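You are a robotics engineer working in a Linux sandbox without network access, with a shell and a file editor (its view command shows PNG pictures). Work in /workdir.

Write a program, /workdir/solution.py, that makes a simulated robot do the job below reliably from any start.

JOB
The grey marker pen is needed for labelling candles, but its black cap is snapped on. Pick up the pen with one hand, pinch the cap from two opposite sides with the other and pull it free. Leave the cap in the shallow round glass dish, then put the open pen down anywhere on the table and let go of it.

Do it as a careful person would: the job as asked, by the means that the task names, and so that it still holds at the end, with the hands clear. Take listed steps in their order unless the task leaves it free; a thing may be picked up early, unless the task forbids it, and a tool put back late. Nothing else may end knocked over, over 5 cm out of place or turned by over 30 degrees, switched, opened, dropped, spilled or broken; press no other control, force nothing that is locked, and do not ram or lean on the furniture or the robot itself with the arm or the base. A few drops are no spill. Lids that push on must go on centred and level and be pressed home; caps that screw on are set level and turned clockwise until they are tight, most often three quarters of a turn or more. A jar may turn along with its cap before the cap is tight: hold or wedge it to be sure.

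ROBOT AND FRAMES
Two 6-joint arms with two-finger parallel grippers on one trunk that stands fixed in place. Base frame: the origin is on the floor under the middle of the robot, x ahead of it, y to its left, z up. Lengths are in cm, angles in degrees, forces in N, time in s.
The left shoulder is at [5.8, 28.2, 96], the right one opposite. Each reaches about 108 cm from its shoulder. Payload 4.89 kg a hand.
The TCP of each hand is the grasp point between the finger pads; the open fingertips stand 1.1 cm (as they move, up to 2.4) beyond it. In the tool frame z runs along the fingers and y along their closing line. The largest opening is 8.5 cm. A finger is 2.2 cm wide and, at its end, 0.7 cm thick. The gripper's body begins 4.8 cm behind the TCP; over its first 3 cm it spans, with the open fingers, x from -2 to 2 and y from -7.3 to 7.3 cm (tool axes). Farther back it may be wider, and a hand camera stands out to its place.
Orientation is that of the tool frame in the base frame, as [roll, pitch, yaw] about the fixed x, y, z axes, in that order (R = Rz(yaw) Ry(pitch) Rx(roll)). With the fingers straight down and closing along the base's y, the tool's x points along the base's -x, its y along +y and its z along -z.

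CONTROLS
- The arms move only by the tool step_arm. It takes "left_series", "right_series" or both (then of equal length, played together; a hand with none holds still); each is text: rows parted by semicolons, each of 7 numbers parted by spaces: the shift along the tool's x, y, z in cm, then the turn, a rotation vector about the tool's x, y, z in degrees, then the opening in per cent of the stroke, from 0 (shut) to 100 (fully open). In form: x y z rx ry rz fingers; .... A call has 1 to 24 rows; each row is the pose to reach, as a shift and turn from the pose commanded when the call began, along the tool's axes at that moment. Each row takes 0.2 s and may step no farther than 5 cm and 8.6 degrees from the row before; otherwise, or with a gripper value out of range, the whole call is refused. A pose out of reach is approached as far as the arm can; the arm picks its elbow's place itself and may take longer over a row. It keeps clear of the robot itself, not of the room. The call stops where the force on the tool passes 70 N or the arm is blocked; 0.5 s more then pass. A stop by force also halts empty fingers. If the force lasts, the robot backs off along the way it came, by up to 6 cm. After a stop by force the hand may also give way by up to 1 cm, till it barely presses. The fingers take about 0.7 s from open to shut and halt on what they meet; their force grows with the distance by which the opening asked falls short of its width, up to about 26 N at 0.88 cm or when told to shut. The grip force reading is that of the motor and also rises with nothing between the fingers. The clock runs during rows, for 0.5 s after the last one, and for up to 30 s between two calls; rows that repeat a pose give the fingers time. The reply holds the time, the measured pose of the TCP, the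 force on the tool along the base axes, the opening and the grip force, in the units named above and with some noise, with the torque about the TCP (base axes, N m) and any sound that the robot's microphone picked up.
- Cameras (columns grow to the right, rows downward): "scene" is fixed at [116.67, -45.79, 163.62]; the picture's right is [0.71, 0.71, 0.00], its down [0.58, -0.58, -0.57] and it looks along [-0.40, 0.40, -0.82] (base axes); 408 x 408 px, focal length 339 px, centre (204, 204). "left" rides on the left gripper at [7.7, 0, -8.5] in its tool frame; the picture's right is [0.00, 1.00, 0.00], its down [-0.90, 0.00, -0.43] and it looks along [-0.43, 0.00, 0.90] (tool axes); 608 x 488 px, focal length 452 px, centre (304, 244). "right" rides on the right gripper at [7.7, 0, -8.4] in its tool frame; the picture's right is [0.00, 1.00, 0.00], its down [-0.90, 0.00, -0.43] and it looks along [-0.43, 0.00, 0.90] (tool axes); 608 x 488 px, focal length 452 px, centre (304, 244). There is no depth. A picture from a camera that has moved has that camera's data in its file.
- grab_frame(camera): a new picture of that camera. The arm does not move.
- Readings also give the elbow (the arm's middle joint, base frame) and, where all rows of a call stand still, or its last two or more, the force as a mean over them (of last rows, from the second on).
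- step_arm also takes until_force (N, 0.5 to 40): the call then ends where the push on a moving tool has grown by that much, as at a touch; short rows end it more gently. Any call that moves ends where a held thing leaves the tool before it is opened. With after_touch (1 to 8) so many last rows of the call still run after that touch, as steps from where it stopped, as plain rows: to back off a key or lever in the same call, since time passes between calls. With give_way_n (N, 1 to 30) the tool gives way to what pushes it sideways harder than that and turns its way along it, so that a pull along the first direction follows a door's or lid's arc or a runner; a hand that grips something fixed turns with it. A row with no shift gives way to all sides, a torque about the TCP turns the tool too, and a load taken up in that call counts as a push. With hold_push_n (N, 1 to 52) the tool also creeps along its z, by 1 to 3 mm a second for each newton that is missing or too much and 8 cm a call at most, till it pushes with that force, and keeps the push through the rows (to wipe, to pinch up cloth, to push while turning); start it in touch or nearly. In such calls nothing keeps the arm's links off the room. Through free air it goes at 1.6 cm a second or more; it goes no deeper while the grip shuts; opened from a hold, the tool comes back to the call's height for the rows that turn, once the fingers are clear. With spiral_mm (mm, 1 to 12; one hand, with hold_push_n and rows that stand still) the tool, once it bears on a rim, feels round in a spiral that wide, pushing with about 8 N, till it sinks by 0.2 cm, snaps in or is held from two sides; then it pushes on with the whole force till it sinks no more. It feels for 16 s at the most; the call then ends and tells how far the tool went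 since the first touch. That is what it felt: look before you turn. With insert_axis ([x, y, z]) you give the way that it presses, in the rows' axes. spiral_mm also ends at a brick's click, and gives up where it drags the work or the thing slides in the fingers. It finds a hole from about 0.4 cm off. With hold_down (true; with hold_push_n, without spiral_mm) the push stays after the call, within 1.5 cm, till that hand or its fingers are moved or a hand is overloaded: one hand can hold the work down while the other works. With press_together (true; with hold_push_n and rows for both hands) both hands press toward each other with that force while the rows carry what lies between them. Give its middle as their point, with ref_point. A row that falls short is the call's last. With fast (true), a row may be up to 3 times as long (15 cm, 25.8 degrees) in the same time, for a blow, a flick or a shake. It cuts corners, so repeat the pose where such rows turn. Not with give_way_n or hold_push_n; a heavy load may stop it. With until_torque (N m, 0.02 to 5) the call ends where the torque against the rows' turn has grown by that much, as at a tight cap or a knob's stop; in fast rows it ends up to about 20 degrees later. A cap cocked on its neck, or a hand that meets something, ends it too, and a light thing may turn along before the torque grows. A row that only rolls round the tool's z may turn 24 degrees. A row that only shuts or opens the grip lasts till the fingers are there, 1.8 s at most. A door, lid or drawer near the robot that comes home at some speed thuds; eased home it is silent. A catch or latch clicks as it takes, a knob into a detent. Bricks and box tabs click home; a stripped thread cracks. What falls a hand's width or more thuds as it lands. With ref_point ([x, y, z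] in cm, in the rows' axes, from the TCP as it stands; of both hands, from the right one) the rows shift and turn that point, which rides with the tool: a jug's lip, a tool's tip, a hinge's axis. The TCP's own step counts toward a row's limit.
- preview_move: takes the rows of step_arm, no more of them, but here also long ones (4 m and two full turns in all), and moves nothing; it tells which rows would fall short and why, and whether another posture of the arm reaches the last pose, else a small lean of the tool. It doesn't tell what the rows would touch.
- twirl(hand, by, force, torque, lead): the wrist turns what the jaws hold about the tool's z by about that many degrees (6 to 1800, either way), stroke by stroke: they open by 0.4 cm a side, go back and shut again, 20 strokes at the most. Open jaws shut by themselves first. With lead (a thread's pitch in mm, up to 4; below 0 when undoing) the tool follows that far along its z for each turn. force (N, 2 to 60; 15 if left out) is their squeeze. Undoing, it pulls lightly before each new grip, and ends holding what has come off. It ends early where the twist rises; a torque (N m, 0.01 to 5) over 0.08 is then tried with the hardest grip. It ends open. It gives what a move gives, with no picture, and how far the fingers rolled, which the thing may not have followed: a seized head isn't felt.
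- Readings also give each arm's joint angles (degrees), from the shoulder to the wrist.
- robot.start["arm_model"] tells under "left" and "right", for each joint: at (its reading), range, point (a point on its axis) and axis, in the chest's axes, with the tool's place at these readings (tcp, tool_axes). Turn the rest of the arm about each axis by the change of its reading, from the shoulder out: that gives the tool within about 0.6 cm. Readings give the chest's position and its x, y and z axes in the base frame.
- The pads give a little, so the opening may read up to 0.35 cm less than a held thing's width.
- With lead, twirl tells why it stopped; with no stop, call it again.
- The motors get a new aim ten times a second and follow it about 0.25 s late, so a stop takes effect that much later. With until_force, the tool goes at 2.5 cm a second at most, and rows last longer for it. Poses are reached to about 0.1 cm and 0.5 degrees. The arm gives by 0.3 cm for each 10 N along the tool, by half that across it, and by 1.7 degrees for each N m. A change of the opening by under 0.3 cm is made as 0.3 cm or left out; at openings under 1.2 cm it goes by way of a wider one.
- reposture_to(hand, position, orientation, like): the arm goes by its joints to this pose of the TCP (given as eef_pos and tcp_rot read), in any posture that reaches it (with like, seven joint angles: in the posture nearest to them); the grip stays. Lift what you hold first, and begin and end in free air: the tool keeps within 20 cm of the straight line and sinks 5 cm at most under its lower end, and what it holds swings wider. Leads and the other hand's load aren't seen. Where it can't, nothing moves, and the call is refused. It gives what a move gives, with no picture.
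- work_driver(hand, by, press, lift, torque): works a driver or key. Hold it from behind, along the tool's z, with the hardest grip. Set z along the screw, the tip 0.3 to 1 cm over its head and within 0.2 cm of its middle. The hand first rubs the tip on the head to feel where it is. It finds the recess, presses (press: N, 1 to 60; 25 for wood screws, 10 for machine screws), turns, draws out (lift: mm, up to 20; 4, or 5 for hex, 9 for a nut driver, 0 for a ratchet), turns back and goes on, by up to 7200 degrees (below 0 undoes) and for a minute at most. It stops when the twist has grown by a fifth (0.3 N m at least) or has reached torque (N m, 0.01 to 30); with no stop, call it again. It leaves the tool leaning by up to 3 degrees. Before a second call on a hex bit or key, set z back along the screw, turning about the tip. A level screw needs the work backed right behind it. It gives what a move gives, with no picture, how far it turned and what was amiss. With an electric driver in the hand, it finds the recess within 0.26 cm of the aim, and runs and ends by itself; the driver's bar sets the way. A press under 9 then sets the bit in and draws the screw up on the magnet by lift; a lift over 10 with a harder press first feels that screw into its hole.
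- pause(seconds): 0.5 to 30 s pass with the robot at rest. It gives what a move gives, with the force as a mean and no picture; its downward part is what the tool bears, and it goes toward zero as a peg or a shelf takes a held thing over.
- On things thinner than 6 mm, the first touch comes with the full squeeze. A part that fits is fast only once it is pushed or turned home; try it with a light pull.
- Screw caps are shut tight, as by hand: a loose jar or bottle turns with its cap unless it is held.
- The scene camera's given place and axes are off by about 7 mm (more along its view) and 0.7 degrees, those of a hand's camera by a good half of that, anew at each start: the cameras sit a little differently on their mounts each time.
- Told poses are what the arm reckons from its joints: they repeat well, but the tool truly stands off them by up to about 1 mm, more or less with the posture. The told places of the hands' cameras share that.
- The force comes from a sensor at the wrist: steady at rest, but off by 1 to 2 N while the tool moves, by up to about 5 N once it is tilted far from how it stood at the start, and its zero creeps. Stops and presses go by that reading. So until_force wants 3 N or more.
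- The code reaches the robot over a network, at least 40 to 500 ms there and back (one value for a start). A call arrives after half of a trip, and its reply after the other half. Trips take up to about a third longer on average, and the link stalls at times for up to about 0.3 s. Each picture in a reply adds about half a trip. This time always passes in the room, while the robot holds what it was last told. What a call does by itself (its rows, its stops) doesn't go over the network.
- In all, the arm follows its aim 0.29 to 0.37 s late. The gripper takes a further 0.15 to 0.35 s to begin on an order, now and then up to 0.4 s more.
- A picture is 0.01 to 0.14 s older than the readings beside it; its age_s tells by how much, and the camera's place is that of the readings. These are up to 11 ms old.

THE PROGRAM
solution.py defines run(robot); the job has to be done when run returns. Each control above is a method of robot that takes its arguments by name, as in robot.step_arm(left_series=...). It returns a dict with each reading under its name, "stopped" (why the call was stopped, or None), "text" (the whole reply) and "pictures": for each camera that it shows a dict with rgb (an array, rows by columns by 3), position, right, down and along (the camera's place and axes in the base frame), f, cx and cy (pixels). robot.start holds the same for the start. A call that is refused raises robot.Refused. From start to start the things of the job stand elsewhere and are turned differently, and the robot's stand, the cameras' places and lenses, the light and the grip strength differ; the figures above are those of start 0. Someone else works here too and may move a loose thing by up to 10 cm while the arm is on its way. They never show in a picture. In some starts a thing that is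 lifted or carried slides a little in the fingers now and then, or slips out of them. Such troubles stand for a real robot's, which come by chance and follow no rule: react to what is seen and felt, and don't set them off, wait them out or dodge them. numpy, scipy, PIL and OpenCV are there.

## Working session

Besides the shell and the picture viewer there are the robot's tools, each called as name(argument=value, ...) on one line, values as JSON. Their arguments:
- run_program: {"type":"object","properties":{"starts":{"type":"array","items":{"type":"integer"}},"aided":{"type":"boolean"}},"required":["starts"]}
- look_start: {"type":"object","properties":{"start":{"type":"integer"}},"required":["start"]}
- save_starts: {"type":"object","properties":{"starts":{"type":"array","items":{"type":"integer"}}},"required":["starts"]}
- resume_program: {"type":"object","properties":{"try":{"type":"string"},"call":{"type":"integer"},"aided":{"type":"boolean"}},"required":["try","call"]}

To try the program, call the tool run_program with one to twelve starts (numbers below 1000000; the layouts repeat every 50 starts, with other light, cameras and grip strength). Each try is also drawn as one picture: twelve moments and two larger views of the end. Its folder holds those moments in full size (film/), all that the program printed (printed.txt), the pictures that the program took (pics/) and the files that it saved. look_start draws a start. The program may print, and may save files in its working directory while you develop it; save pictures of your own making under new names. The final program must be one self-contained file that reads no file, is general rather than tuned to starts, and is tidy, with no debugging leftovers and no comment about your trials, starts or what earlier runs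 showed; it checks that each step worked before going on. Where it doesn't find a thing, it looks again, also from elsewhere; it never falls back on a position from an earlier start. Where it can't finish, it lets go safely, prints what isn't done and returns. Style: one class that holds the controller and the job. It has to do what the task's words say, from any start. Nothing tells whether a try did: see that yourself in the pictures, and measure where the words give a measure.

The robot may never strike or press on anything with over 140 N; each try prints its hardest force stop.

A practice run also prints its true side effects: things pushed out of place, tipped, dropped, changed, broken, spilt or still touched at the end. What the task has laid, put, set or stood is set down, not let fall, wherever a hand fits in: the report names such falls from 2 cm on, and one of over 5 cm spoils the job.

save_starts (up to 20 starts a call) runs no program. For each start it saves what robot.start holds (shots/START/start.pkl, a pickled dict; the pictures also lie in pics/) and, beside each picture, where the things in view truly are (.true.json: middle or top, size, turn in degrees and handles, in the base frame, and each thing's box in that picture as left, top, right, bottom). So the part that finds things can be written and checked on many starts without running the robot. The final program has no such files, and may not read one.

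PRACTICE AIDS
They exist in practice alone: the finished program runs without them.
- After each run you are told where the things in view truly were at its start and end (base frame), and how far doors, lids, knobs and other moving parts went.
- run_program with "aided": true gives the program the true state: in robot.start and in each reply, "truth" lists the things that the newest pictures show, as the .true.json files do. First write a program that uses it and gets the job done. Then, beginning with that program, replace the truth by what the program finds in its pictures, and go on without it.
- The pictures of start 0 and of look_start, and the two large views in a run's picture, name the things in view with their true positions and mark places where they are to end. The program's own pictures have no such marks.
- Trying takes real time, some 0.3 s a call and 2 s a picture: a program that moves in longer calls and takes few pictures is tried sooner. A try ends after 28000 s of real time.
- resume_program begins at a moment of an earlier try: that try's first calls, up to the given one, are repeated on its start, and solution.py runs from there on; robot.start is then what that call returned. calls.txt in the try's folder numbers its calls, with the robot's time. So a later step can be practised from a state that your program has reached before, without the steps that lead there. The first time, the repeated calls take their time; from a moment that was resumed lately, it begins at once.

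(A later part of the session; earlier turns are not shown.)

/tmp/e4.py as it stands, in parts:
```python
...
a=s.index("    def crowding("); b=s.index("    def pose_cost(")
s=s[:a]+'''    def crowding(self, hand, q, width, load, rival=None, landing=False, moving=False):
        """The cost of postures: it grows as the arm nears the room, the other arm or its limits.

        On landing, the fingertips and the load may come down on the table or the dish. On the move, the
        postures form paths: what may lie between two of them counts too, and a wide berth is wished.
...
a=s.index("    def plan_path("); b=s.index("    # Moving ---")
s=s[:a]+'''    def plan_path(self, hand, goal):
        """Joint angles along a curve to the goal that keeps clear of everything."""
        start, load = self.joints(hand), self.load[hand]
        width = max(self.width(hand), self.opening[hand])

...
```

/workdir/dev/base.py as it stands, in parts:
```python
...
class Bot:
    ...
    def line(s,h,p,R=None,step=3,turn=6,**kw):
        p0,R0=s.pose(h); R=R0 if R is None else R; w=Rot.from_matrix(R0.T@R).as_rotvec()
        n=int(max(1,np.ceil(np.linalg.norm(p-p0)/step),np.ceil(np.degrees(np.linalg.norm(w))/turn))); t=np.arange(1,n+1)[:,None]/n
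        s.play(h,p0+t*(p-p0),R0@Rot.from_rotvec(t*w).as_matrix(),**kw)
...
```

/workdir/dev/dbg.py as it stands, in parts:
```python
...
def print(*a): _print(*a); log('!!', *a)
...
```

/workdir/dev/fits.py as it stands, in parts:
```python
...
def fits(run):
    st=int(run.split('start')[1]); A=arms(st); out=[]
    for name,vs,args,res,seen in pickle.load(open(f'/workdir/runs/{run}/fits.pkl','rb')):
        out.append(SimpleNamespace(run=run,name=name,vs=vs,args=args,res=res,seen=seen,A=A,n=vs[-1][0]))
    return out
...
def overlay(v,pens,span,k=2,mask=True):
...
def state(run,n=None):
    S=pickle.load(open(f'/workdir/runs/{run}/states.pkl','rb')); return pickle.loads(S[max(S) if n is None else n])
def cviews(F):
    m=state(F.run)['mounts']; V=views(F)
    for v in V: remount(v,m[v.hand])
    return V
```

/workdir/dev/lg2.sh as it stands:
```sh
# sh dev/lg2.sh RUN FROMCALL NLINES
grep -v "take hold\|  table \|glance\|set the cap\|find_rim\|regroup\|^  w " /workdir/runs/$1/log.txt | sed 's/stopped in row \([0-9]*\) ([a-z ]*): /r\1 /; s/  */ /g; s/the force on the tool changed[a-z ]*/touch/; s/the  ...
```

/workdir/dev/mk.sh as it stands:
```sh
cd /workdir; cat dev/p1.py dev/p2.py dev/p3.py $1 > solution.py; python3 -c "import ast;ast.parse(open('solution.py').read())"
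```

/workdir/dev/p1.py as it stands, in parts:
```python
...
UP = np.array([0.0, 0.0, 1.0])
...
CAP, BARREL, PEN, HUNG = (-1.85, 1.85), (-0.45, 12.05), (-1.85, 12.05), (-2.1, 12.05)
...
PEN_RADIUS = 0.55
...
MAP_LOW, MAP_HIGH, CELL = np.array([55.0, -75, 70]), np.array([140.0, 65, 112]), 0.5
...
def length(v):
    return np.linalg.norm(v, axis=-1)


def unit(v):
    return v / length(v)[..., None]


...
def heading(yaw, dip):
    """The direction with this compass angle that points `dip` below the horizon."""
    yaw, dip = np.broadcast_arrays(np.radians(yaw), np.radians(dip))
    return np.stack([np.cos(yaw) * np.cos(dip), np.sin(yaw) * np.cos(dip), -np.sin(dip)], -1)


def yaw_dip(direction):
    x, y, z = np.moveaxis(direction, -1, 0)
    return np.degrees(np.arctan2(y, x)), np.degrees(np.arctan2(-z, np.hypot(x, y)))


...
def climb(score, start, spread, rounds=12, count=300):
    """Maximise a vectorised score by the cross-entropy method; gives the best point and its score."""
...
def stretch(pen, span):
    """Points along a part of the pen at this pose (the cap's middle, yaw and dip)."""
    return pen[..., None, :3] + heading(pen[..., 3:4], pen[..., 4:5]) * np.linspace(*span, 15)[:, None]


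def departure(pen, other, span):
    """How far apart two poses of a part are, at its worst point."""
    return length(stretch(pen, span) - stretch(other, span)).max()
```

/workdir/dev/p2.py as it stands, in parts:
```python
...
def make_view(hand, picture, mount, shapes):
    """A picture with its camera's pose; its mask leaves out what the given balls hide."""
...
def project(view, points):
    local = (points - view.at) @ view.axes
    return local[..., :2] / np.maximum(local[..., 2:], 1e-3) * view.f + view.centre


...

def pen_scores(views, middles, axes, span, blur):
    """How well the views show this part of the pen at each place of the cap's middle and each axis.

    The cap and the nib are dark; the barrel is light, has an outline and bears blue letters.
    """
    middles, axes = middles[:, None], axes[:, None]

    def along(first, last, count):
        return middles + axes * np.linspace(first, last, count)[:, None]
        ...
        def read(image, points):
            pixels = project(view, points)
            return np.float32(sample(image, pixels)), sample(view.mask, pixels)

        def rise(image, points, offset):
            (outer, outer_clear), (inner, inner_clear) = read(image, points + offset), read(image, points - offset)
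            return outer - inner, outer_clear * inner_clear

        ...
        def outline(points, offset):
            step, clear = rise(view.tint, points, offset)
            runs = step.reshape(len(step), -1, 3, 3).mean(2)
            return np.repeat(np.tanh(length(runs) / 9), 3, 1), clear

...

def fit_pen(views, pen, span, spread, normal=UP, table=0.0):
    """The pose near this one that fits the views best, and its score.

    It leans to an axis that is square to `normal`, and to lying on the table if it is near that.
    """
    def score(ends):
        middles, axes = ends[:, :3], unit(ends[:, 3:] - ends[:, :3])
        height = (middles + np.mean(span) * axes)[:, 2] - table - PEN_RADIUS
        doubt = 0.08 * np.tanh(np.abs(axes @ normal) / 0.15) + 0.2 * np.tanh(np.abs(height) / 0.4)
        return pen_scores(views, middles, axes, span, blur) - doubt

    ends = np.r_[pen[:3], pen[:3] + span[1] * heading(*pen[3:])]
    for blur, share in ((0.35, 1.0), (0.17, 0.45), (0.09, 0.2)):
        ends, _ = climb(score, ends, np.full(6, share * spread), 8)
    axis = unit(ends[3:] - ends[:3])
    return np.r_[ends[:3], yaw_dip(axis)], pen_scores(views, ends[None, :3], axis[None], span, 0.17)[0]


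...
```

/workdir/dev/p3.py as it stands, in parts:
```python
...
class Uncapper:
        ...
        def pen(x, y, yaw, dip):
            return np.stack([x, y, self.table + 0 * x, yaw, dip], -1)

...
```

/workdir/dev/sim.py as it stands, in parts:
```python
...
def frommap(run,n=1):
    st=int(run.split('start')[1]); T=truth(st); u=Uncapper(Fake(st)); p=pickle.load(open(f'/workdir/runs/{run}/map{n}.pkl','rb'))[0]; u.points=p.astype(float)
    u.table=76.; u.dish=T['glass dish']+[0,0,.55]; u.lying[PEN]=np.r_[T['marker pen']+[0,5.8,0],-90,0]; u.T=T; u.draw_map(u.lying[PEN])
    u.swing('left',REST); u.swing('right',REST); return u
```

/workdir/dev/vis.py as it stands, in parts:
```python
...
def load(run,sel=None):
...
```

```bash
cd /workdir; grep -n "take hold" runs/047_start3/log.txt | sed 's/  */ /g' | awk -F: '$1>95 && $1<175' | cut -c1-80 | head -40; grep "table" runs/047_start*/log.txt | awk '!s[$1]++' | cut -c1-100; CAP=1 W=140 sh dev/lg2.sh 047_start4 139 60
```

```text
103: plan take hold [ 10.79 0.03 -13.7 0.01] cost 3.9
104: plan take hold [ 0. 0. -2.77 -0. ] cost 1.1
105: plan take hold [ 38.91 0.79 -79.81 -0.2 ] cost 200.1
106: plan take hold [ 40.16 0.88 -30.97 -0.23] cost 183.1
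114: plan take hold [22.94 -0.9 -5.18 -0.32] cost 25.7
119: plan take hold [ 26.25 -0.08 -17.79 -0.02] cost 133.1
120: plan take hold [23.65 -0.06 11.94 -0.01] cost 132.1
121: plan take hold [ 53.11 6.68 -83.25 -3.24] cost 881.8
122: plan take hold [ 53.24 9.07 -30.46 -2.53] cost 1295.2
125: plan take hold [-33.01 0.4 -7.6 0.24] cost 151.6
126: plan take hold [-22.63 0.77 10.24 0.07] cost 37.2
127: plan take hold [-51.8 -6.49 -15.15 -2.93] cost 768.8
128: plan take hold [-51.67 -8.39 32.21 -1.85] cost 882.8
132: plan take hold [22.2 0.11 -8.37 0.04] cost 35.4
137: plan take hold [22.56 -0.9 -5.06 -0.32] cost 24.6
138: plan take hold [21.98 0.1 -6.27 -0. ] cost 36.1
139: plan take hold [ 52.93 7.21 -82.46 -3. ] cost 900.0
140: plan take hold [ 52.29 4.26 -33.17 -1.19] cost 1400.9
145: plan take hold [-20.99 0.55 -15.15 0.16] cost 23.5
155: plan take hold [-51.94 -6.15 -16.75 -2.84] cost 724.5
156: plan take hold [-51.7 -7.59 31.68 -2.09] cost 813.4
157: plan take hold [-21.04 -0.33 -2.61 -0.09] cost 21.8
158: plan take hold [-21.39 -0.08 -24.7 0.02] cost 23.2
162: plan take hold [ 20.85 -0.02 -12.77 0. ] cost 17.1
168: plan take hold [ 2.54 0. -5.11 -0.01] cost 1.6
169: plan take hold [-2.36 0. 5.29 -0.01] cost 1.8
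170: plan take hold [-0.42 0. 3.42 -0. ] cost 1.7
runs/047_start3/log.txt:  table 76.16 dish [116.66 -20.94  77.42]
runs/047_start33/log.txt:  table 75.95 dish [104.94 -19.83  77.2 ]
runs/047_start34/log.txt:  table 76.01 dish [115.02 -24.79  77.31]
runs/047_start35/log.txt:  table 76.00 dish [110.08 -29.82  77.29]
runs/047_start4/log.txt:  table 75.99 dish [122.27 -15.63  77.28]
runs/047_start9/log.txt:  table 75.89 dish [119.05  -0.21  77.08]
[141 t=322] pick right the open pen 6.6
 truth 145 marker pen [91. 22.1 76.5] 132.0 90
 truth 145 marker cap [98.1 30.4 82.9] 15.0 108
 fit_pen [ 95.39 26.2 76.5 -137.53 -0.21] 0.60 | pen al -0.21 ac 0.06 yaw -180 dip -0
[150 t=348] pinch right
 >> 152 right r9 touch[] [89.38, 20.9, 78.64] F [-0.8, -1.9, 3.1] w 1.08 2.4
[155 t=359] hang_cap left
[155 t=359] thread left
 truth 156 marker pen [91. 22.1 81.4] 133.0 90
 sight [95.41 27.16 82.66] moved [-0. -0.06 -0.03]
 truth 158 marker cap [97.5 28.1 81.3] 16.0 108
 sight [95.44 27.14 82.67] moved [0. 0.03 0.02]
 >> 160 left r10 touch[] [96.72, 28.36, 82.73] F [0.5, 1.4, 2.0] w 1.08 1.0
[161 t=369] thread left
 truth 162 marker cap [98.7 29.3 81.3] 17.0 108
 sight [95.32 27.05 82.38] moved [ 0.03 -0.09 -0.04]
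 truth 164 marker cap [97.4 28. 81.1] 17.0 108
 sight [95.38 27.07 82.4 ] moved [-0.05 0.04 0.04]
 >> 166 left r8 LEFT[] [96.71, 28.3, 82.42] F [0.5, -0.2, 1.6] w 0.0 1.0
!! Setback: the cap has slipped from the left hand.
 plan make way [ 16.49 79.52 9.22 129.28 91.92 -6.86] cost 3.5
[168 t=388] pick left the cap -0.25
 truth 171 marker pen [104.6 0.2 90.7] 99.0 86
 truth 171 marker cap [97.8 26.5 76.7] 51.0 90
 fit_pen [ 97.88 26.44 76.54 -127.4 -0.01] 0.79 | cap al 0.00 ac 0.19 yaw -88 dip -0
[176 t=414] pinch left
 >> 178 left r10 touch[] [97.97, 27.59, 78.93] F [0.5, 0.1, 1.4] w 2.4 1.0
[181 t=425] hang_cap left
 plan pass the pen [ 93.1 25.38 78.42 -97.86 -2.64 35.85 -0.12] cost 4.9
 plan make way [-5.36 79.66 8.48 92.81 81.76 44.93] cost 1.8
 truth 185 marker pen [92.1 19.3 78.8] -22.0 93
 truth 185 marker cap [93.6 28.2 87.3] 43.0 110
 truth 187 marker cap [87.5 28.4 85.4] 135.0 106
 fit_pen [ 93.33 25.64 78.48 -100.36 -7.16] 0.47 | pen al -0.55 ac 0.48 yaw 12 dip -4
 fit_pen [91.05 12.61 78.36 80.34 4.58] 0.46 | pen al -1.01 ac 1.00 yaw -168 dip 8
!! slid 1.2 [ 0.21 0.33 0.03 -2.64 -4.65]
!! Setback: the pen does not sit in the right hand as it did.
[187 t=464] hang_cap left
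 plan pass the pen [ 92.47 25.18 78.54 -98.63 -3.21 29.12 2.68] cost 4.8
 plan make way [-17.27 53.75 83.32 165.23 49.72 73.7 ] cost 1.9
 truth 191 marker pen [91.4 18.9 78.5] 6.0 89
 truth 191 marker cap [92.6 28.2 87.7] 42.0 110
 truth 193 marker cap [85.6 28.9 84.2] 142.0 103
 fit_pen [ 92.64 25.88 78.01 -99.11 -2.7 ] 0.50 | pen al -1.30 ac 0.20 yaw -15 dip -4
 fit_pen [91.14 12.61 77.84 85.73 -4.27] 0.52 | pen al -0.52 ac 0.29 yaw 170 dip -5
!! slid 13.6 [ -1.36 -12.61 -0.75 184.46 -0.95]
!! Setback: the pen does not sit in the right hand as it did.
[193 t=502] hang_cap left
 plan pass the pen [ 89.75 23.99 84.11 -36.79 8.14 69.25 -31.77] cost 13.8
 plan make way [-20.3 55.91 86.51 178.7 43.93 74.63] cost 2.2
 truth 198 marker pen [94.9 20.2 83.4] 57.0 100
 truth 198 marker cap [91.9 30.6 91. ] 69.0 95
 truth 200 marker cap [87.7 24.4 93.6] 85.0 101
 fit_pen [ 89.31 24.73 84.52 -36.44 7.89] 0.52 | pen al -1.53 ac 0.41 yaw -3 dip 18
 fit_pen [ 89.32 24.74 84.53 -36.57 7.99] 0.52 | pen al -1.53 ac 0.42 yaw -4 dip 18
!! slid 1.0 [-0.47 0.77 0.42 0.32 -0.34]
!! Setback: the pen does not sit in the right hand as it did.
[200 t=547] unload
[200 t=547] lay left
 plan make way [ 28.92 88.82 16.46 162.32 99.57 77.96] cost 2.4
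```

```bash
cd /workdir; CAP=1 W=140 sh dev/lg2.sh 047_start9 139 50; echo; CAP=1 W=140 sh dev/lg2.sh 047_start35 128 40
```

```text
[141 t=327] pick right the cap -0.45
 truth 144 marker pen [93.1 23.4 81.3] 143.0 122
 truth 144 marker cap [87.6 5.7 76.5] -32.0 90
 fit_pen [93.07 -6.43 76.44 68.29 0. ] -0.18 | cap al -9.25 ac 9.57 yaw -170 dip 0
 find_part [ 118.72 -11.63 76.44 -160.6 -33.89] 0.66 | cap al -19.63 ac 29.73 yaw -39 dip -34
 plan look closely [ 0.45 26.87 -70.26 19.77 -0.82] cost 28.8
 fit_pen [114.72 -11.49 76.44 -28.95 -0.01] 0.32 | cap al 32.05 ac 1.92 yaw 93 dip -0
 plan look closely [ -1.75 19.42 -66.16 32.13 -1.66] cost 24.1
 find_part [102.97 -6.43 76.44 175.85 -0.03] 0.53 | cap al -16.21 ac 10.98 yaw -62 dip -0
!! Setback: the cap is not where it was.
[161 t=401] survey the cap
 plan make way [ -7.67 55.37 91.47 204.01 57.45 166.3 ] cost 0.7
 find_part [ 87.74 5.77 76.44 -121.33 -0. ] 0.94 | cap al -0.14 ac 0.10 yaw 1 dip -0
[210 t=478] lay left
 plan lay the open pen down [ 97.39 21.02 493.83 -28.1 0.31] cost 47.3
[211 t=495] set_down left
 >> 212 left r6 LEFT['heard: thud'] [89.5, 29.32, 83.32] F [0.0, 1.9, 1.9] w 0.0 8.51
!! Setback: the open pen has slipped from the left hand.
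[212 t=497] pick left the cap -0.25
 truth 215 marker pen [93.8 26.4 76.5] -128.0 90
 fit_pen [ 87.78 5.61 76.44 -121.98 -0.06] 0.76 | cap al -0.02 ac 0.21 yaw 0 dip -0
[221 t=528] pinch left
 >> 223 left r10 touch[] [86.67, 3.77, 78.45] F [-1.3, -0.5, 1.4] w 2.39 8.51
 plan look closely [-48.5 20.4 0.32 21.7 -10.77] cost 17.8
 truth 231 marker cap [86.3 3.5 81.5] -28.0 90
 plan move the right arm cost 728.0
!! Setback: there is no room or reach to move the right arm.
[231 t=559] survey the open pen
 plan make way [ 11.15 73.58 27.47 107.4 121.96 -93.97] cost 1.3
 truth 237 marker cap [96.1 25.3 78.4] 9.0 78
 find_part [ 91.52 37.62 76.44 -114.99 0.03] 0.57 | pen al -3.41 ac 6.81 yaw 103 dip 0
!! Setback: the open pen is not to be seen.
[282 t=652] survey the open pen
 plan make way [ 11.1 73.2 28.3 108.1 121.7 -93.8] cost 0.8
 find_part [ 126.28 -9.56 76.44 -111.68 -0.02] 0.50 | pen al 27.22 ac 43.46 yaw 106 dip -0
!! Setback: the open pen is not to be seen.
[330 t=731] survey the open pen
 plan make way [ 11.1 73.2 28.3 108.1 121.7 -93.8] cost 0.8
 find_part [ 98. 23.03 76.44 142.55 0. ] 0.67 | pen al 0.42 ac 0.13 yaw 1 dip 0
!! Setback: the open pen is out of reach.
[378 t=809] survey the open pen
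 plan make way [ 11.1 73.2 28.3 108.1 121.7 -93.8] cost 0.8
 find_part [ 126.33 20.93 76.44 -145.07 0.06] 0.45 | pen al -17.74 ac 23.11 yaw 73 dip 0
!! Setback: the open pen is not to be seen.
[426 t=890] unload
[426 t=890] lay left
 plan lay the cap down [93.02 22.17 67.92 0. -0.07] cost 0.5
[427 t=905] set_down left
 >> 429 left r5 touch[] [92.17, 20.21, 79.05] F [-0.8, -0.5, 1.2] w 0.91 8.51
[435 t=923] pick left the cap -0.25

[140 t=264] tip_cap right
[140 t=264] join left 3.4
 plan pass the pen [ 86.05 12.26 80.98 47.55 -1.47 -61.15 18.41] cost 10.8
 truth 145 marker pen [90. 16.5 81.2] 131.0 91
 truth 145 marker cap [85.9 12.1 81.1] 33.0 97
 fit_pen [86.13 12.4 81.17 47.43 -1.96] 0.73 | pen al 0.23 ac 0.17 yaw 6 dip -1 | cap al 0.13 ac 0.07
 fit_pen [86.14 12.4 81.15 47.45 -1.97] 0.72 | pen al 0.24 ac 0.15 yaw 6 dip -1 | cap al 0.13 ac 0.05
[148 t=305] pinch right
[155 t=324] join right 6.6
 plan pass the pen [ 80.45 19.14 107.56 1.35 10.6 130.21 -48.98] cost 409.4
!! Setback: there is no room or reach to pass the pen.
[155 t=324] tip_cap right
[155 t=324] join right 6.6
 plan pass the pen [ 79.91 20.1 109.54 3.12 11.6 130.19 -49.21] cost 410.3
!! Setback: there is no room or reach to pass the pen.
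[155 t=324] tip_cap right
[155 t=324] join right 6.6
 plan pass the pen [ 66.23 14.26 110.83 121.92 16.01 -135.13 43.95] cost 421.5
!! Setback: there is no room or reach to pass the pen.
[155 t=324] unload
[155 t=324] lay right
 plan lay the pen down [85.46 11.41 54.8 0. -0. ] cost 1.8
[156 t=342] set_down right
 >> 158 right r6 touch[] [86.92, 13.38, 78.66] F [0.7, 0.1, 1.3] w 2.65 1.03
[164 t=359] pick right the cap -0.25
 truth 168 marker pen [88.7 16. 76.5] -35.0 90
 truth 168 marker cap [85.2 11.2 76.6] -39.0 90
 fit_pen [85.37 11.19 76.55 49.57 -0.02] 0.76 | cap al 0.10 ac 0.14 yaw 179 dip -0
[173 t=388] pinch right
 >> 175 right r9 touch[] [84.02, 9.62, 78.45] F [0.2, 1.0, 1.2] w 2.65 2.39
 plan make way [ 15.19 56.78 77.36 173.47 69.7 157.49] cost 2.3
[180 t=407] pick left the open pen 6.6
 truth 184 marker pen [88.4 7.8 77.7] -113.0 79
 truth 184 marker cap [84.4 3. 78.9] -41.0 84
 fit_pen [88.13 1.13 76.56 70.16 0.1 ] 0.52 | pen al -0.56 ac 2.32 yaw -87 dip -11
 find_part [85.8 2.24 76.54 61.8 -0.08] 0.73 | pen al -0.33 ac 1.20 yaw -94 dip -11
 fit_pen [86.77 0.47 76.56 65.75 0.13] 0.49 | pen al -1.68 ac 1.87 yaw -90 dip -11
!! Setback: the open pen has been moved.
 plan make way [ 14.06 52.54 89.99 187.6 85.9 165.69] cost 3.0
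[200 t=482] pick left the open pen 6.6
```

```bash
cd /workdir; cat dev/fits.py; cat > /tmp/t30.py <<'E'
exec(open('dev/sim.py').read())
u=frommap('047_start3')
top=(u.distances<0.01).sum(2)*CELL+70
im=cv2.applyColorMap(np.uint8(np.clip((top-76)*12,0,255)),cv2.COLORMAP_JET); im[(u.bare>0)]=(255,255,255); im[u.inland==0]=(90,90,90)
im=cv2.resize(im,None,fx=4,fy=4,interpolation=cv2.INTER_NEAREST)
for x in range(60,140,10): cv2.line(im,(0,int((x-55)*8)),(20,int((x-55)*8)),(0,0,0)); cv2.putText(im,str(x),(22,int((x-55)*8)+4),0,.4,(0,0,0))
for y in range(-70,65,10): cv2.putText(im,str(y),(int((y+75)*8)-8,12),0,.4,(0,0,0)); cv2.line(im,(int((y+75)*8),15),(int((y+75)*8),30),(0,0,0))
for p in ((87.6,40.4),(118.6,41.1),(102.5-0,11.8+5)): cv2.circle(im,(int((p[1]+75)*8),int((p[0]-55)*8)),6,(255,0,255),2)
cv2.imwrite('/tmp/map.png',im)
E
python3 /tmp/t30.py
```

```text
exec(open('/workdir/dev/off.py').read())
def fits(run):
    st=int(run.split('start')[1]); A=arms(st); out=[]
    for name,vs,args,res,seen in pickle.load(open(f'/workdir/runs/{run}/fits.pkl','rb')):
        out.append(SimpleNamespace(run=run,name=name,vs=vs,args=args,res=res,seen=seen,A=A,n=vs[-1][0]))
    return out
def views(F):
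    V=[]
    for n,h,m,q in F.vs:
        grabs=[int(l.split()[0]) for l in open(f'/workdir/runs/{F.run}/calls.txt') if 'grab' in l]
        f=[p for p in sorted(glob.glob(f'/workdir/runs/{F.run}/pics/*.png'),key=lambda p:int(p.split('/')[-1].split('_')[0])) if '/000_' not in p][grabs.index(n)]
        j=json.load(open(f[:-4]+'.json')); j['rgb']=cv2.imread(f)[...,::-1].copy()
        v=make_view(h,j,m,[robot_shape(F.A[k],*q[k],None) for k in OTHER]); v.rgb=j['rgb']; v.n=n; V.append(v)
    return V
def true_pose(F,span):
    T=F.seen; p=T.get('marker pen'); c=T.get('marker cap')
    p=p if p and p[0]>F.n-4 else None; c=c if c and c[0]>F.n-4 else None
    if span==CAP: return None if c is None else np.r_[c[1],c[2]-90,90-c[3]]
    if p is None: return None
    if span==PEN and c: ax=unit(p[1]-c[1]); ax=heading(yaw_dip(ax)[0],(yaw_dip(ax)[1]+90-p[3])/2)
    elif span==PEN: ax=heading(F.res[0][3],90-p[3])
    else: ax=heading(p[2]-90 if abs((p[2]-90-F.res[0][3]+180)%360-180)<4 else F.res[0][3],90-p[3])
    return np.r_[p[1]-5.8*ax,yaw_dip(ax)]
def overlay(v,pens,span,k=2,mask=True):
    im=cv2.resize(v.rgb[...,::-1],None,fx=k,fy=k,interpolation=cv2.INTER_CUBIC)
    if mask:
        cs,_=cv2.findContours(cv2.resize(v.mask,None,fx=k,fy=k,interpolation=cv2.INTER_NEAREST),cv2.RETR_LIST,cv2.CHAIN_APPROX_NONE); cv2.drawContours(im,cs,-1,(255,0,255),1)
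    for pen,col in pens:
        if pen is None: continue
        ax=heading(*pen[3:])
        for a,b in ((span[0],min(1.85,span[1])),(1.85,span[1])):
            P=pen[:3]+np.array([a,b])[:,None]*ax; side=unit(np.cross(ax,P[0]-v.at))*0.55
            px=(project(v,np.array([P[0]+side,P[1]+side,P[1]-side,P[0]-side]))+.5)*k-.5
            cv2.polylines(im,[np.int32(px*16)],True,col,1,cv2.LINE_AA,4)
    return im
def state(run,n=None):
    S=pickle.load(open(f'/workdir/runs/{run}/states.pkl','rb')); return pickle.loads(S[max(S) if n is None else n])
def cviews(F):
    m=state(F.run)['mounts']; V=views(F)
    for v in V: remount(v,m[v.hand])
    return V
```

View /tmp/map.png

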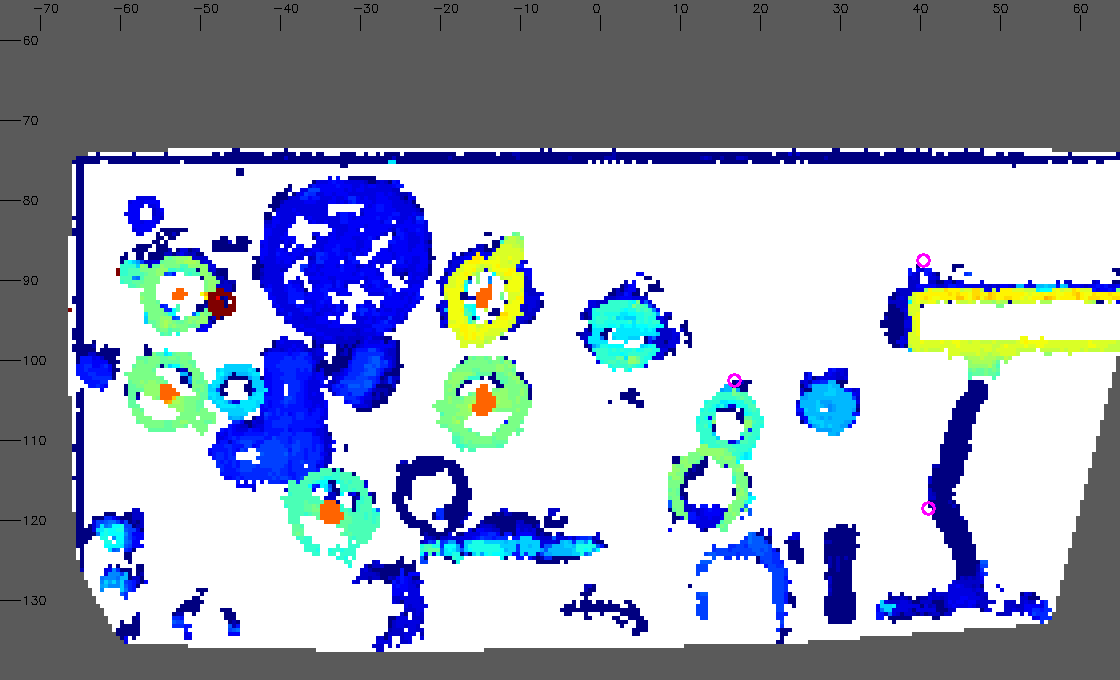

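```bash
cd /workdir; for d in runs/0[2-4]*; do n=$(grep -c "left the tool" $d/log.txt 2>/dev/null); [ "$n" != "0" ] && [ -n "$n" ] && echo -n "${d#runs/}:$n "; done; echo; cat > /tmp/t31.py <<'E'
exec(open('dev/fits.py').read())
def crop(v,pens,span,k=2,size=300):
    im=overlay(v,pens,span,k); c=(project(v,stretch(pens[0][0],span).mean(0))*k).astype(int)
    im=cv2.copyMakeBorder(im,size,size,size,size,0); return im[c[1]:c[1]+2*size,c[0]+size//3:c[0]+2*size-size//3]
ims=[]
for run,ns in (('047_start3',(200,)),('047_start4',(187,200))):
    for n in ns:
        F=[F for F in fits(run) if F.name=='fit_pen' and F.n<=n][-1]; p=F.seen['marker pen']; print(F.n,F.res,p)
        for v in cviews(F): ims.append(crop(v,[(F.res[0],(0,0,255))],BARREL))
cv2.imwrite('/tmp/a.png',np.vstack([np.hstack(ims[0::2]),np.hstack(ims[1::2])]))
E
python3 /tmp/t31.py
```

```text
020_start6:1 033_start4:1 033_start6:2 034_start3:1 034_start4:2 038_start24:4 038_start3:3 038_start30:1 038_start31:2 038_start4:1 041_start24:1 041_start32:4 041_start4:2 042_start6:1 042_start7:4 044_start1:1 047_start3:5 047_start35:1 047_start4:6 047_start9:1 
199 (array([  84.03,   27.19,   76.42, -122.47,   -2.82]), np.float64(0.6626925176503706)) (199, array([81.5, 21.8, 76.5]), 153.0, 90)
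187 (array([91.05, 12.61, 78.36, 80.34,  4.58]), np.float64(0.45887743039593365)) (187, array([92.1, 19.4, 78.8]), -22.0, 93)
200 (array([ 89.32,  24.74,  84.53, -36.57,   7.99]), np.float64(0.5241522821914301)) (200, array([94.9, 20.1, 83.4]), 57.0, 100)
```

View /tmp/a.png

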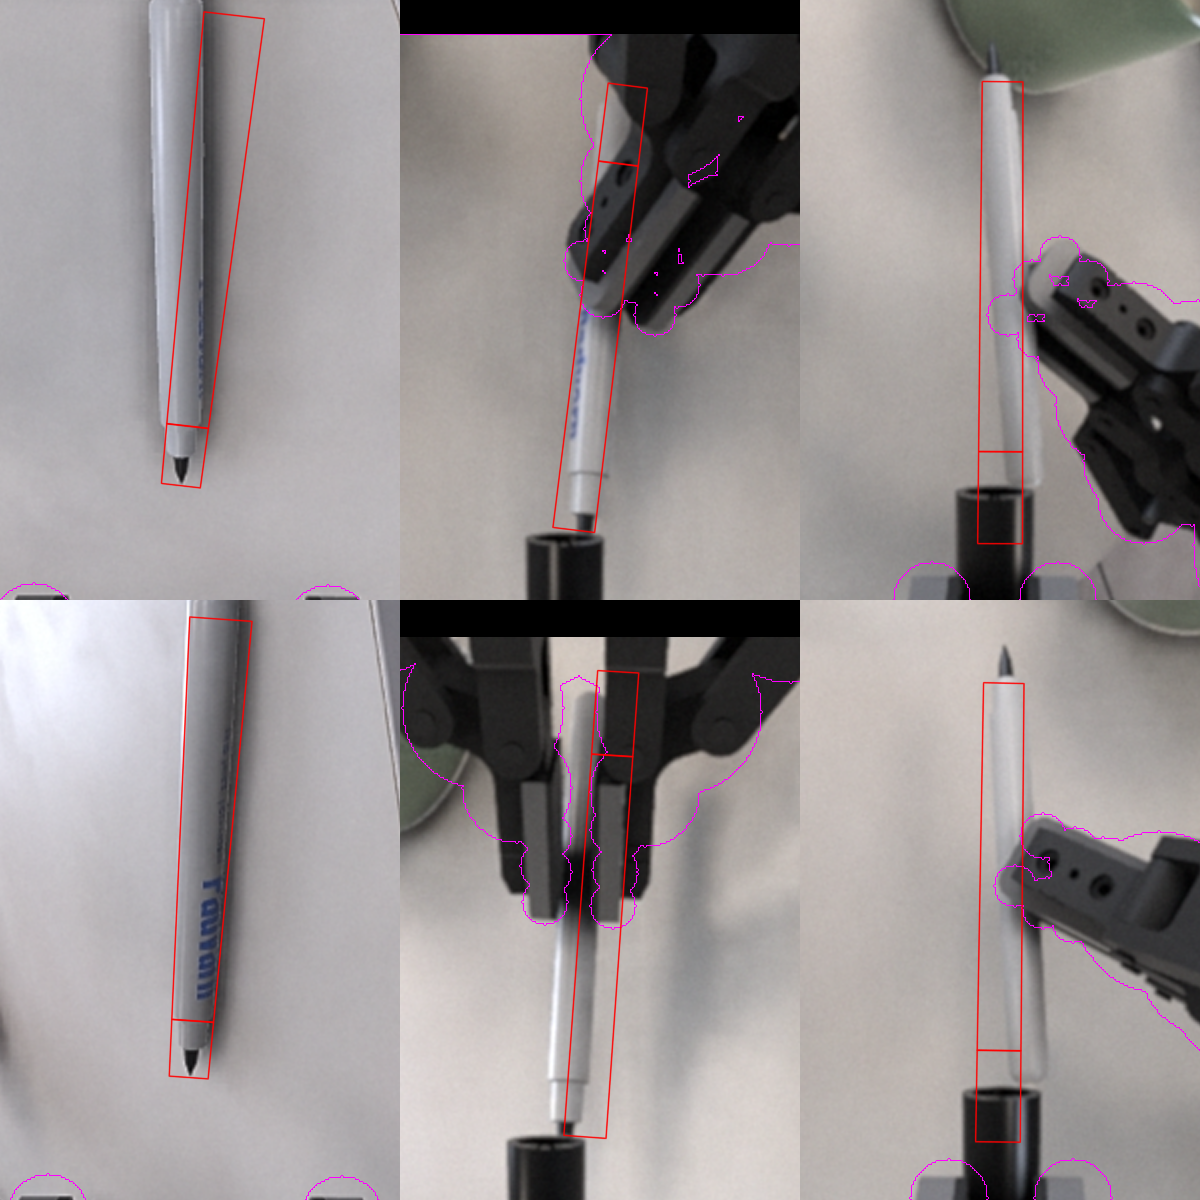

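```bash
cd /workdir; cat > /tmp/t32.py <<'E'
exec(open('dev/fits.py').read())
cases=[]
for d in sorted(glob.glob('runs/0[2-4]*')):
    run=d[5:]
    if not os.path.exists(d+'/fits.pkl') or not os.path.exists(d+'/states.pkl'): continue
    try: FF=fits(run)
    except Exception as e: print(run,e); continue
    for F in FF:
        if F.name!='fit_pen' or tuple(F.args[1])!=BARREL or len(F.vs)!=2: continue
        p=F.seen.get('marker pen')
        if not p or p[0]<F.n-1 or abs(p[1][2]-76.5)>.11 or p[3]!=90: continue
        e=F.args[0]; c=stretch(e,BARREL).mean(0)
        if length(c-p[1])>2.5: continue
        try: V=cviews(F); tb=state(run)['table']
        except Exception as ex: print(run,'x',ex); continue
        yaw=p[2]-90; yaw+=180*(abs((yaw-e[3]+180)%360-180)>90)
        if abs((yaw-e[3]+180)%360-180)>12: print('skip',run,F.n,yaw,e[3]); continue
        t=np.r_[p[1]-5.8*heading(yaw,0),yaw,0]
        cases.append((run,F.n,[(v.hand,v.rgb,v.told,v.at,v.axes,v.f,v.centre,v.mask) for v in V],e,t,tb))
        print(run,F.n,'table %.2f'%tb,'fit %.2f'%F.res[1],'dep %.2f'%departure(F.res[0],t,BARREL),'true %.2f'%pen_scores(V,t[None,:3],heading(yaw,0)[None],BARREL,.17)[0],flush=True)
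pickle.dump(cases,open('/tmp/barrels.pkl','wb'))
E
python3 /tmp/t32.py 2>&1 | tail -60
```

```text
026_start0 214 table 76.03 fit 0.85 dep 0.39 true 0.70
026_start1 186 table 76.19 fit 0.59 dep 0.61 true 0.40
033_start2 197 table 76.16 fit 0.68 dep 0.27 true 0.62
033_start21 154 table 76.24 fit 0.86 dep 0.37 true 0.73
033_start7 242 table 76.08 fit 0.84 dep 0.16 true 0.83
033_start9 202 table 75.98 fit 0.84 dep 0.10 true 0.85
034_start122 153 table 76.20 fit 0.85 dep 0.10 true 0.82
034_start135 153 table 76.23 fit 0.81 dep 0.20 true 0.72
034_start247 153 table 76.09 fit 0.79 dep 0.28 true 0.73
034_start6 283 table 76.20 fit 0.84 dep 0.19 true 0.83
034_start8 194 table 76.04 fit 0.86 dep 0.13 true 0.84
035_start23 157 table 76.20 fit 0.84 dep 0.30 true 0.68
035_start24 153 table 76.11 fit 0.83 dep 0.18 true 0.71
035_start25 152 table 76.27 fit 0.83 dep 0.81 true 0.72
035_start26 152 table 76.12 fit 0.82 dep 0.76 true 0.69
035_start27 153 table 76.12 fit 0.84 dep 0.29 true 0.82
035_start28 152 table 76.20 fit 0.84 dep 0.11 true 0.85
038_start29 158 table 76.23 fit 0.83 dep 0.26 true 0.71
038_start30 148 table 76.24 fit 0.86 dep 0.18 true 0.80
038_start30 168 table 76.24 fit 0.83 dep 0.18 true 0.79
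038_start31 191 table 76.13 fit 0.70 dep 0.28 true 0.60
038_start4 426 table 76.09 fit 0.67 dep 0.33 true 0.70
041_start24 159 table 76.04 fit 0.61 dep 0.78 true 0.60
041_start24 179 table 76.04 fit 0.65 dep 0.65 true 0.53
041_start3 197 table 76.04 fit 0.81 dep 0.16 true 0.76
041_start30 155 table 76.11 fit 0.82 dep 0.23 true 0.70
041_start31 153 table 76.02 fit 0.84 dep 0.82 true 0.77
041_start32 218 table 75.93 fit 0.66 dep 0.62 true 0.55
041_start32 238 table 75.93 fit 0.67 dep 0.22 true 0.51
041_start4 271 table 75.98 fit 0.65 dep 0.60 true 0.49
044_start0 195 table 75.93 fit 0.78 dep 0.12 true 0.74
044_start1 239 table 76.04 fit 0.70 dep 0.13 true 0.68
044_start2 193 table 76.01 fit 0.67 dep 0.23 true 0.56
044_start6 199 table 75.99 fit 0.82 dep 0.12 true 0.83
044_start7 192 table 75.96 fit 0.66 dep 0.14 true 0.65
044_start8 201 table 75.90 fit 0.68 dep 0.14 true 0.63
047_start3 199 table 76.16 fit 0.66 dep 1.45 true 0.46
047_start3 223 table 76.16 fit 0.71 dep 1.39 true 0.53
047_start3 581 table 76.16 fit 0.81 dep 1.63 true 0.55
047_start3 595 table 76.16 fit 0.82 dep 0.59 true 0.62
047_start33 161 table 75.95 fit 0.85 dep 0.12 true 0.79
047_start34 160 table 76.01 fit 0.81 dep 0.12 true 0.75
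047_start4 147 table 75.99 fit 0.60 dep 0.23 true 0.53
047_start4 237 table 75.99 fit 0.50 dep 0.63 true 0.38
047_start4 340 table 75.99 fit 0.67 dep 0.59 true 0.66
047_start4 539 table 75.99 fit 0.84 dep 0.71 true 0.70
047_start9 503 table 75.89 fit 0.63 dep 0.23 true 0.60
047_start9 581 table 75.89 fit 0.63 dep 0.17 true 0.58
047_start9 637 table 75.89 fit 0.71 dep 0.26 true 0.66
047_start9 667 table 75.89 fit 0.71 dep 0.19 true 0.67
047_start9 723 table 75.89 fit 0.72 dep 0.24 true 0.68
047_start9 756 table 75.89 fit 0.74 dep 0.29 true 0.61
```

```bash
cd /workdir; cat > /tmp/t33.py <<'E'
exec(open('dev/fits.py').read())
cases=[]
for run,n,vs,e,t,tb in pickle.load(open('/tmp/barrels.pkl','rb')):
    V=[]
    for hand,rgb,told,at,axes,f,centre,mask in vs:
        v=make_view(hand,dict(rgb=rgb,right=told[1][:,0],down=told[1][:,1],along=told[1][:,2],position=told[0],f=f,cx=centre[0]+.5,cy=centre[1]+.5),np.zeros(6),[]); v.at,v.axes,v.mask=at,axes,mask; V.append(v)
    cases.append((run,n,V,e,t,tb))
def mk(w1,w2,s2,both):
    def fit(views, pen, span, spread, normal=UP, table=0.0):
        def score(ends):
            middles, axes = ends[:, :3], unit(ends[:, 3:] - ends[:, :3])
            height = (middles + np.mean(span) * axes)[:, 2] - table - PEN_RADIUS
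            doubt = w1 * np.tanh(np.abs(axes @ normal) / 0.15) + w2 * np.tanh((np.abs(height)+both*np.ptp(span)*np.abs(axes[:,2])) / s2)
            return pen_scores(views, middles, axes, span, blur) - doubt
        ends = np.r_[pen[:3], pen[:3] + span[1] * heading(*pen[3:])]
        for blur, share in ((0.35, 1.0), (0.17, 0.45), (0.09, 0.2)):
            ends, _ = climb(score, ends, np.full(6, share * spread), 8)
        axis = unit(ends[3:] - ends[:3])
        return np.r_[ends[:3], yaw_dip(axis)], pen_scores(views, ends[None, :3], axis[None], span, 0.17)[0]
    return fit
def ev(name,fit):
    D=[];S=[]
    for run,n,V,e,t,tb in cases:
        p,s=fit(V,e,BARREL,.7,UP,tb); D.append(departure(p,t,BARREL)); S.append(s)
    D=np.array(D); print(name,'med %.2f mean %.2f >.5: %d >1: %d  minscore %.2f'%(np.median(D),D.mean(),(D>.5).sum(),(D>1).sum(),min(S)),[(cases[i][0][:3]+'_'+cases[i][0][9:],cases[i][1],round(float(D[i]),1)) for i in np.argsort(-D)[:6]],flush=True)
if __name__=='__main__':
    ev('now',mk(.08,.2,.4,0)); ev('both',mk(.08,.2,.4,.5)); ev('both2',mk(.08,.3,.6,1))
E
time python3 /tmp/t33.py
```

```text
now med 0.28 mean 0.46 >.5: 19 >1: 5  minscore 0.49 [('047_3', 581, 1.6), ('047_3', 199, 1.4), ('047_3', 223, 1.4), ('035_25', 152, 1.1), ('033_21', 154, 1.0), ('034_122', 153, 1.0)]
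both med 0.23 mean 0.36 >.5: 17 >1: 1  minscore 0.49 [('047_3', 581, 1.1), ('034_122', 153, 0.8), ('035_25', 152, 0.8), ('041_31', 153, 0.8), ('033_21', 154, 0.8), ('047_4', 237, 0.7)]
both2 med 0.23 mean 0.34 >.5: 15 >1: 1  minscore 0.49 [('047_3', 581, 1.1), ('035_25', 152, 0.8), ('041_31', 153, 0.8), ('034_122', 153, 0.8), ('041_24', 159, 0.7), ('026_1', 186, 0.7)]
real	0m28.838s
user	0m28.772s
sys	0m0.288s
```

```bash
cd /workdir; cat > /tmp/t34.py <<'E'
src=open('/tmp/t33.py').read().replace("__name__=='__main__'","0"); exec(src)
import inspect
p2=open('dev/p2.py').read(); body=p2[p2.index('def pen_scores'):p2.index('def fit_pen')]
for name,new in (('sharp',"step, clear = rise(view.tint, points, offset); step = 1.5*step - 0.5*rise(view.tint, points, 3*offset)[0]"),
                 ('sharp2',"step, clear = rise(view.tint, points, offset); step = 1.25*step - 0.25*rise(view.tint, points, 3*offset)[0]")):
    exec(body.replace("step, clear = rise(view.tint, points, offset)",new)); ev(name,mk(.08,.3,.6,1))
exec(body.replace("length(runs) / 9","length(runs) / 5")); ev('sat5',mk(.08,.3,.6,1))
exec(body)
fit=mk(.08,.3,.6,1)
for run,n,V,e,t,tb in cases:
    p,s=fit(V,e,BARREL,.7,UP,tb)
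    if departure(p,t,BARREL)>.55:
        ax=heading(*t[3:]); d=(stretch(p,BARREL)-stretch(t,BARREL))[[0,-1]]; print(run,n,'along %.2f'%(d[0]@ax),'side',d@np.cross(UP,ax),'z',d[:,2],'yaw',t[3])
E
time python3 /tmp/t34.py
```

```text
sharp med 0.20 mean 0.30 >.5: 5 >1: 4  minscore 0.44 [('047_9', 581, 1.9), ('047_9', 503, 1.8), ('047_4', 237, 1.3), ('047_4', 147, 1.0), ('026_1', 186, 0.7), ('047_3', 199, 0.3)]
sharp2 med 0.21 mean 0.26 >.5: 5 >1: 2  minscore 0.44 [('026_1', 186, 1.4), ('047_4', 147, 1.0), ('047_4', 237, 0.8), ('041_31', 153, 0.7), ('035_25', 152, 0.7), ('047_3', 199, 0.3)]
sat5 med 0.23 mean 0.33 >.5: 13 >1: 1  minscore 0.47 [('047_4', 147, 1.1), ('035_25', 152, 0.8), ('034_122', 153, 0.8), ('041_24', 159, 0.8), ('047_3', 199, 0.7), ('026_1', 186, 0.7)]
026_start1 186 along -0.35 side [-0.6 -0. ] z [0.24 0.24] yaw -91.0
033_start21 154 along -0.07 side [-0.19 -0.63] z [0.22 0.22] yaw -90.0
034_start122 153 along 0.03 side [-0.11 -0.77] z [0.24 0.24] yaw -87.0
035_start25 152 along -0.01 side [0.09 0.75] z [0.27 0.28] yaw 59.0
035_start26 152 along -0.17 side [0.06 0.63] z [0.17 0.17] yaw 61.0
038_start31 191 along -0.00 side [0.09 0.59] z [0.18 0.18] yaw 90.0
041_start24 159 along -0.06 side [0.04 0.73] z [0.09 0.09] yaw 117.0
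041_start24 179 along -0.20 side [0.23 0.62] z [0.09 0.09] yaw 94.0
041_start3 197 along -0.02 side [-0.15 -0.87] z [0.09 0.09] yaw -121.0
041_start31 153 along -0.08 side [0.12 0.79] z [0.07 0.06] yaw 51.0
041_start32 218 along -0.16 side [0.21 0.58] z [-0.02 -0.02] yaw 61.0
041_start4 271 along -0.23 side [-0.01 -0.54] z [0.03 0.03] yaw 236.0
047_start3 199 along -0.19 side [-0.21 -0.65] z [-0.02 -0.02] yaw 243.0
047_start3 223 along -0.15 side [-0.19 -0.56] z [-0.02 -0.02] yaw 243.0
047_start3 581 along -0.16 side [-0.26 -1.11] z [0.11 0.11] yaw -90.0
047_start4 237 along -0.18 side [ 0.6  -0.21] z [0.04 0.04] yaw 70.0
047_start4 340 along -0.14 side [-0.11 -0.57] z [0.04 0.04] yaw 269.0
047_start4 539 along -0.15 side [ 0.03 -0.6 ] z [0.04 0.03] yaw -127.0
real	0m45.458s
user	0m45.418s
sys	0m0.260s
```

```bash
cd /workdir; cat > /tmp/t35.py <<'E'
src=open('/tmp/t33.py').read().replace("__name__=='__main__'","0"); exec(src)
p2=open('dev/p2.py').read(); body=p2[p2.index('def pen_scores'):p2.index('def fit_pen')]
exec(body.replace("step, clear = rise(view.tint, points, offset)","step, clear = rise(view.tint, points, offset); step = 1.5*step - 0.5*rise(view.tint, points, 3*offset)[0]"))
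fit=mk(.08,.3,.6,1); ims=[]
for run,n,V,e,t,tb in cases:
    if (run,n) not in (('047_start9',581),('047_start9',503),('047_start4',237),('047_start4',147),('026_start1',186)): continue
    R=[fit(V,e,BARREL,.7,UP,tb) for _ in range(5)]+[fit(V,t,BARREL,.1,UP,tb)]
    print(run,n,'guess dep %.1f'%departure(e,t,BARREL),[('%.1f'%departure(p,t,BARREL),'%.2f'%s,'%.2f'%pen_scores(V,p[None,:3],heading(*p[3:])[None],BARREL,.09)[0]) for p,s in R])
    if n in (581,237,186):
        p=max(R,key=lambda r:departure(r[0],t,BARREL))[0]
        for v,vs in zip(V,[c for c in pickle.load(open('/tmp/barrels.pkl','rb')) if c[:2]==(run,n)][0][2]):
            v.rgb=vs[1]; im=overlay(v,[(p,(0,0,255)),(t,(0,255,0))],BARREL,2); c=(project(v,stretch(t,BARREL).mean(0))*2).astype(int); im=cv2.copyMakeBorder(im,300,300,300,300,0); ims.append(im[c[1]:c[1]+600,c[0]+200:c[0]+400])
cv2.imwrite('/tmp/a.png',np.hstack(ims))
E
time python3 /tmp/t35.py
```

```text
026_start1 186 guess dep 1.6 [('1.7', '0.50', '0.46'), ('0.7', '0.49', '0.42'), ('0.7', '0.49', '0.41'), ('1.7', '0.53', '0.46'), ('1.4', '0.52', '0.46'), ('0.7', '0.50', '0.41')]
047_start4 147 guess dep 2.6 [('1.0', '0.45', '0.48'), ('1.0', '0.45', '0.48'), ('1.0', '0.44', '0.47'), ('1.0', '0.45', '0.47'), ('0.2', '0.62', '0.64'), ('0.2', '0.62', '0.65')]
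047_start4 237 guess dep 1.5 [('0.8', '0.49', '0.45'), ('0.8', '0.48', '0.45'), ('0.8', '0.49', '0.45'), ('1.3', '0.54', '0.50'), ('1.3', '0.54', '0.50'), ('0.7', '0.50', '0.44')]
047_start9 503 guess dep 1.1 [('1.8', '0.57', '0.50'), ('1.8', '0.57', '0.50'), ('1.8', '0.57', '0.50'), ('1.8', '0.56', '0.50'), ('1.8', '0.56', '0.50'), ('0.2', '0.62', '0.59')]
047_start9 581 guess dep 0.9 [('1.9', '0.56', '0.50'), ('1.9', '0.55', '0.50'), ('1.9', '0.56', '0.50'), ('1.9', '0.55', '0.50'), ('1.9', '0.56', '0.50'), ('0.2', '0.61', '0.57')]
real	0m9.296s
user	0m9.148s
sys	0m0.376s
```

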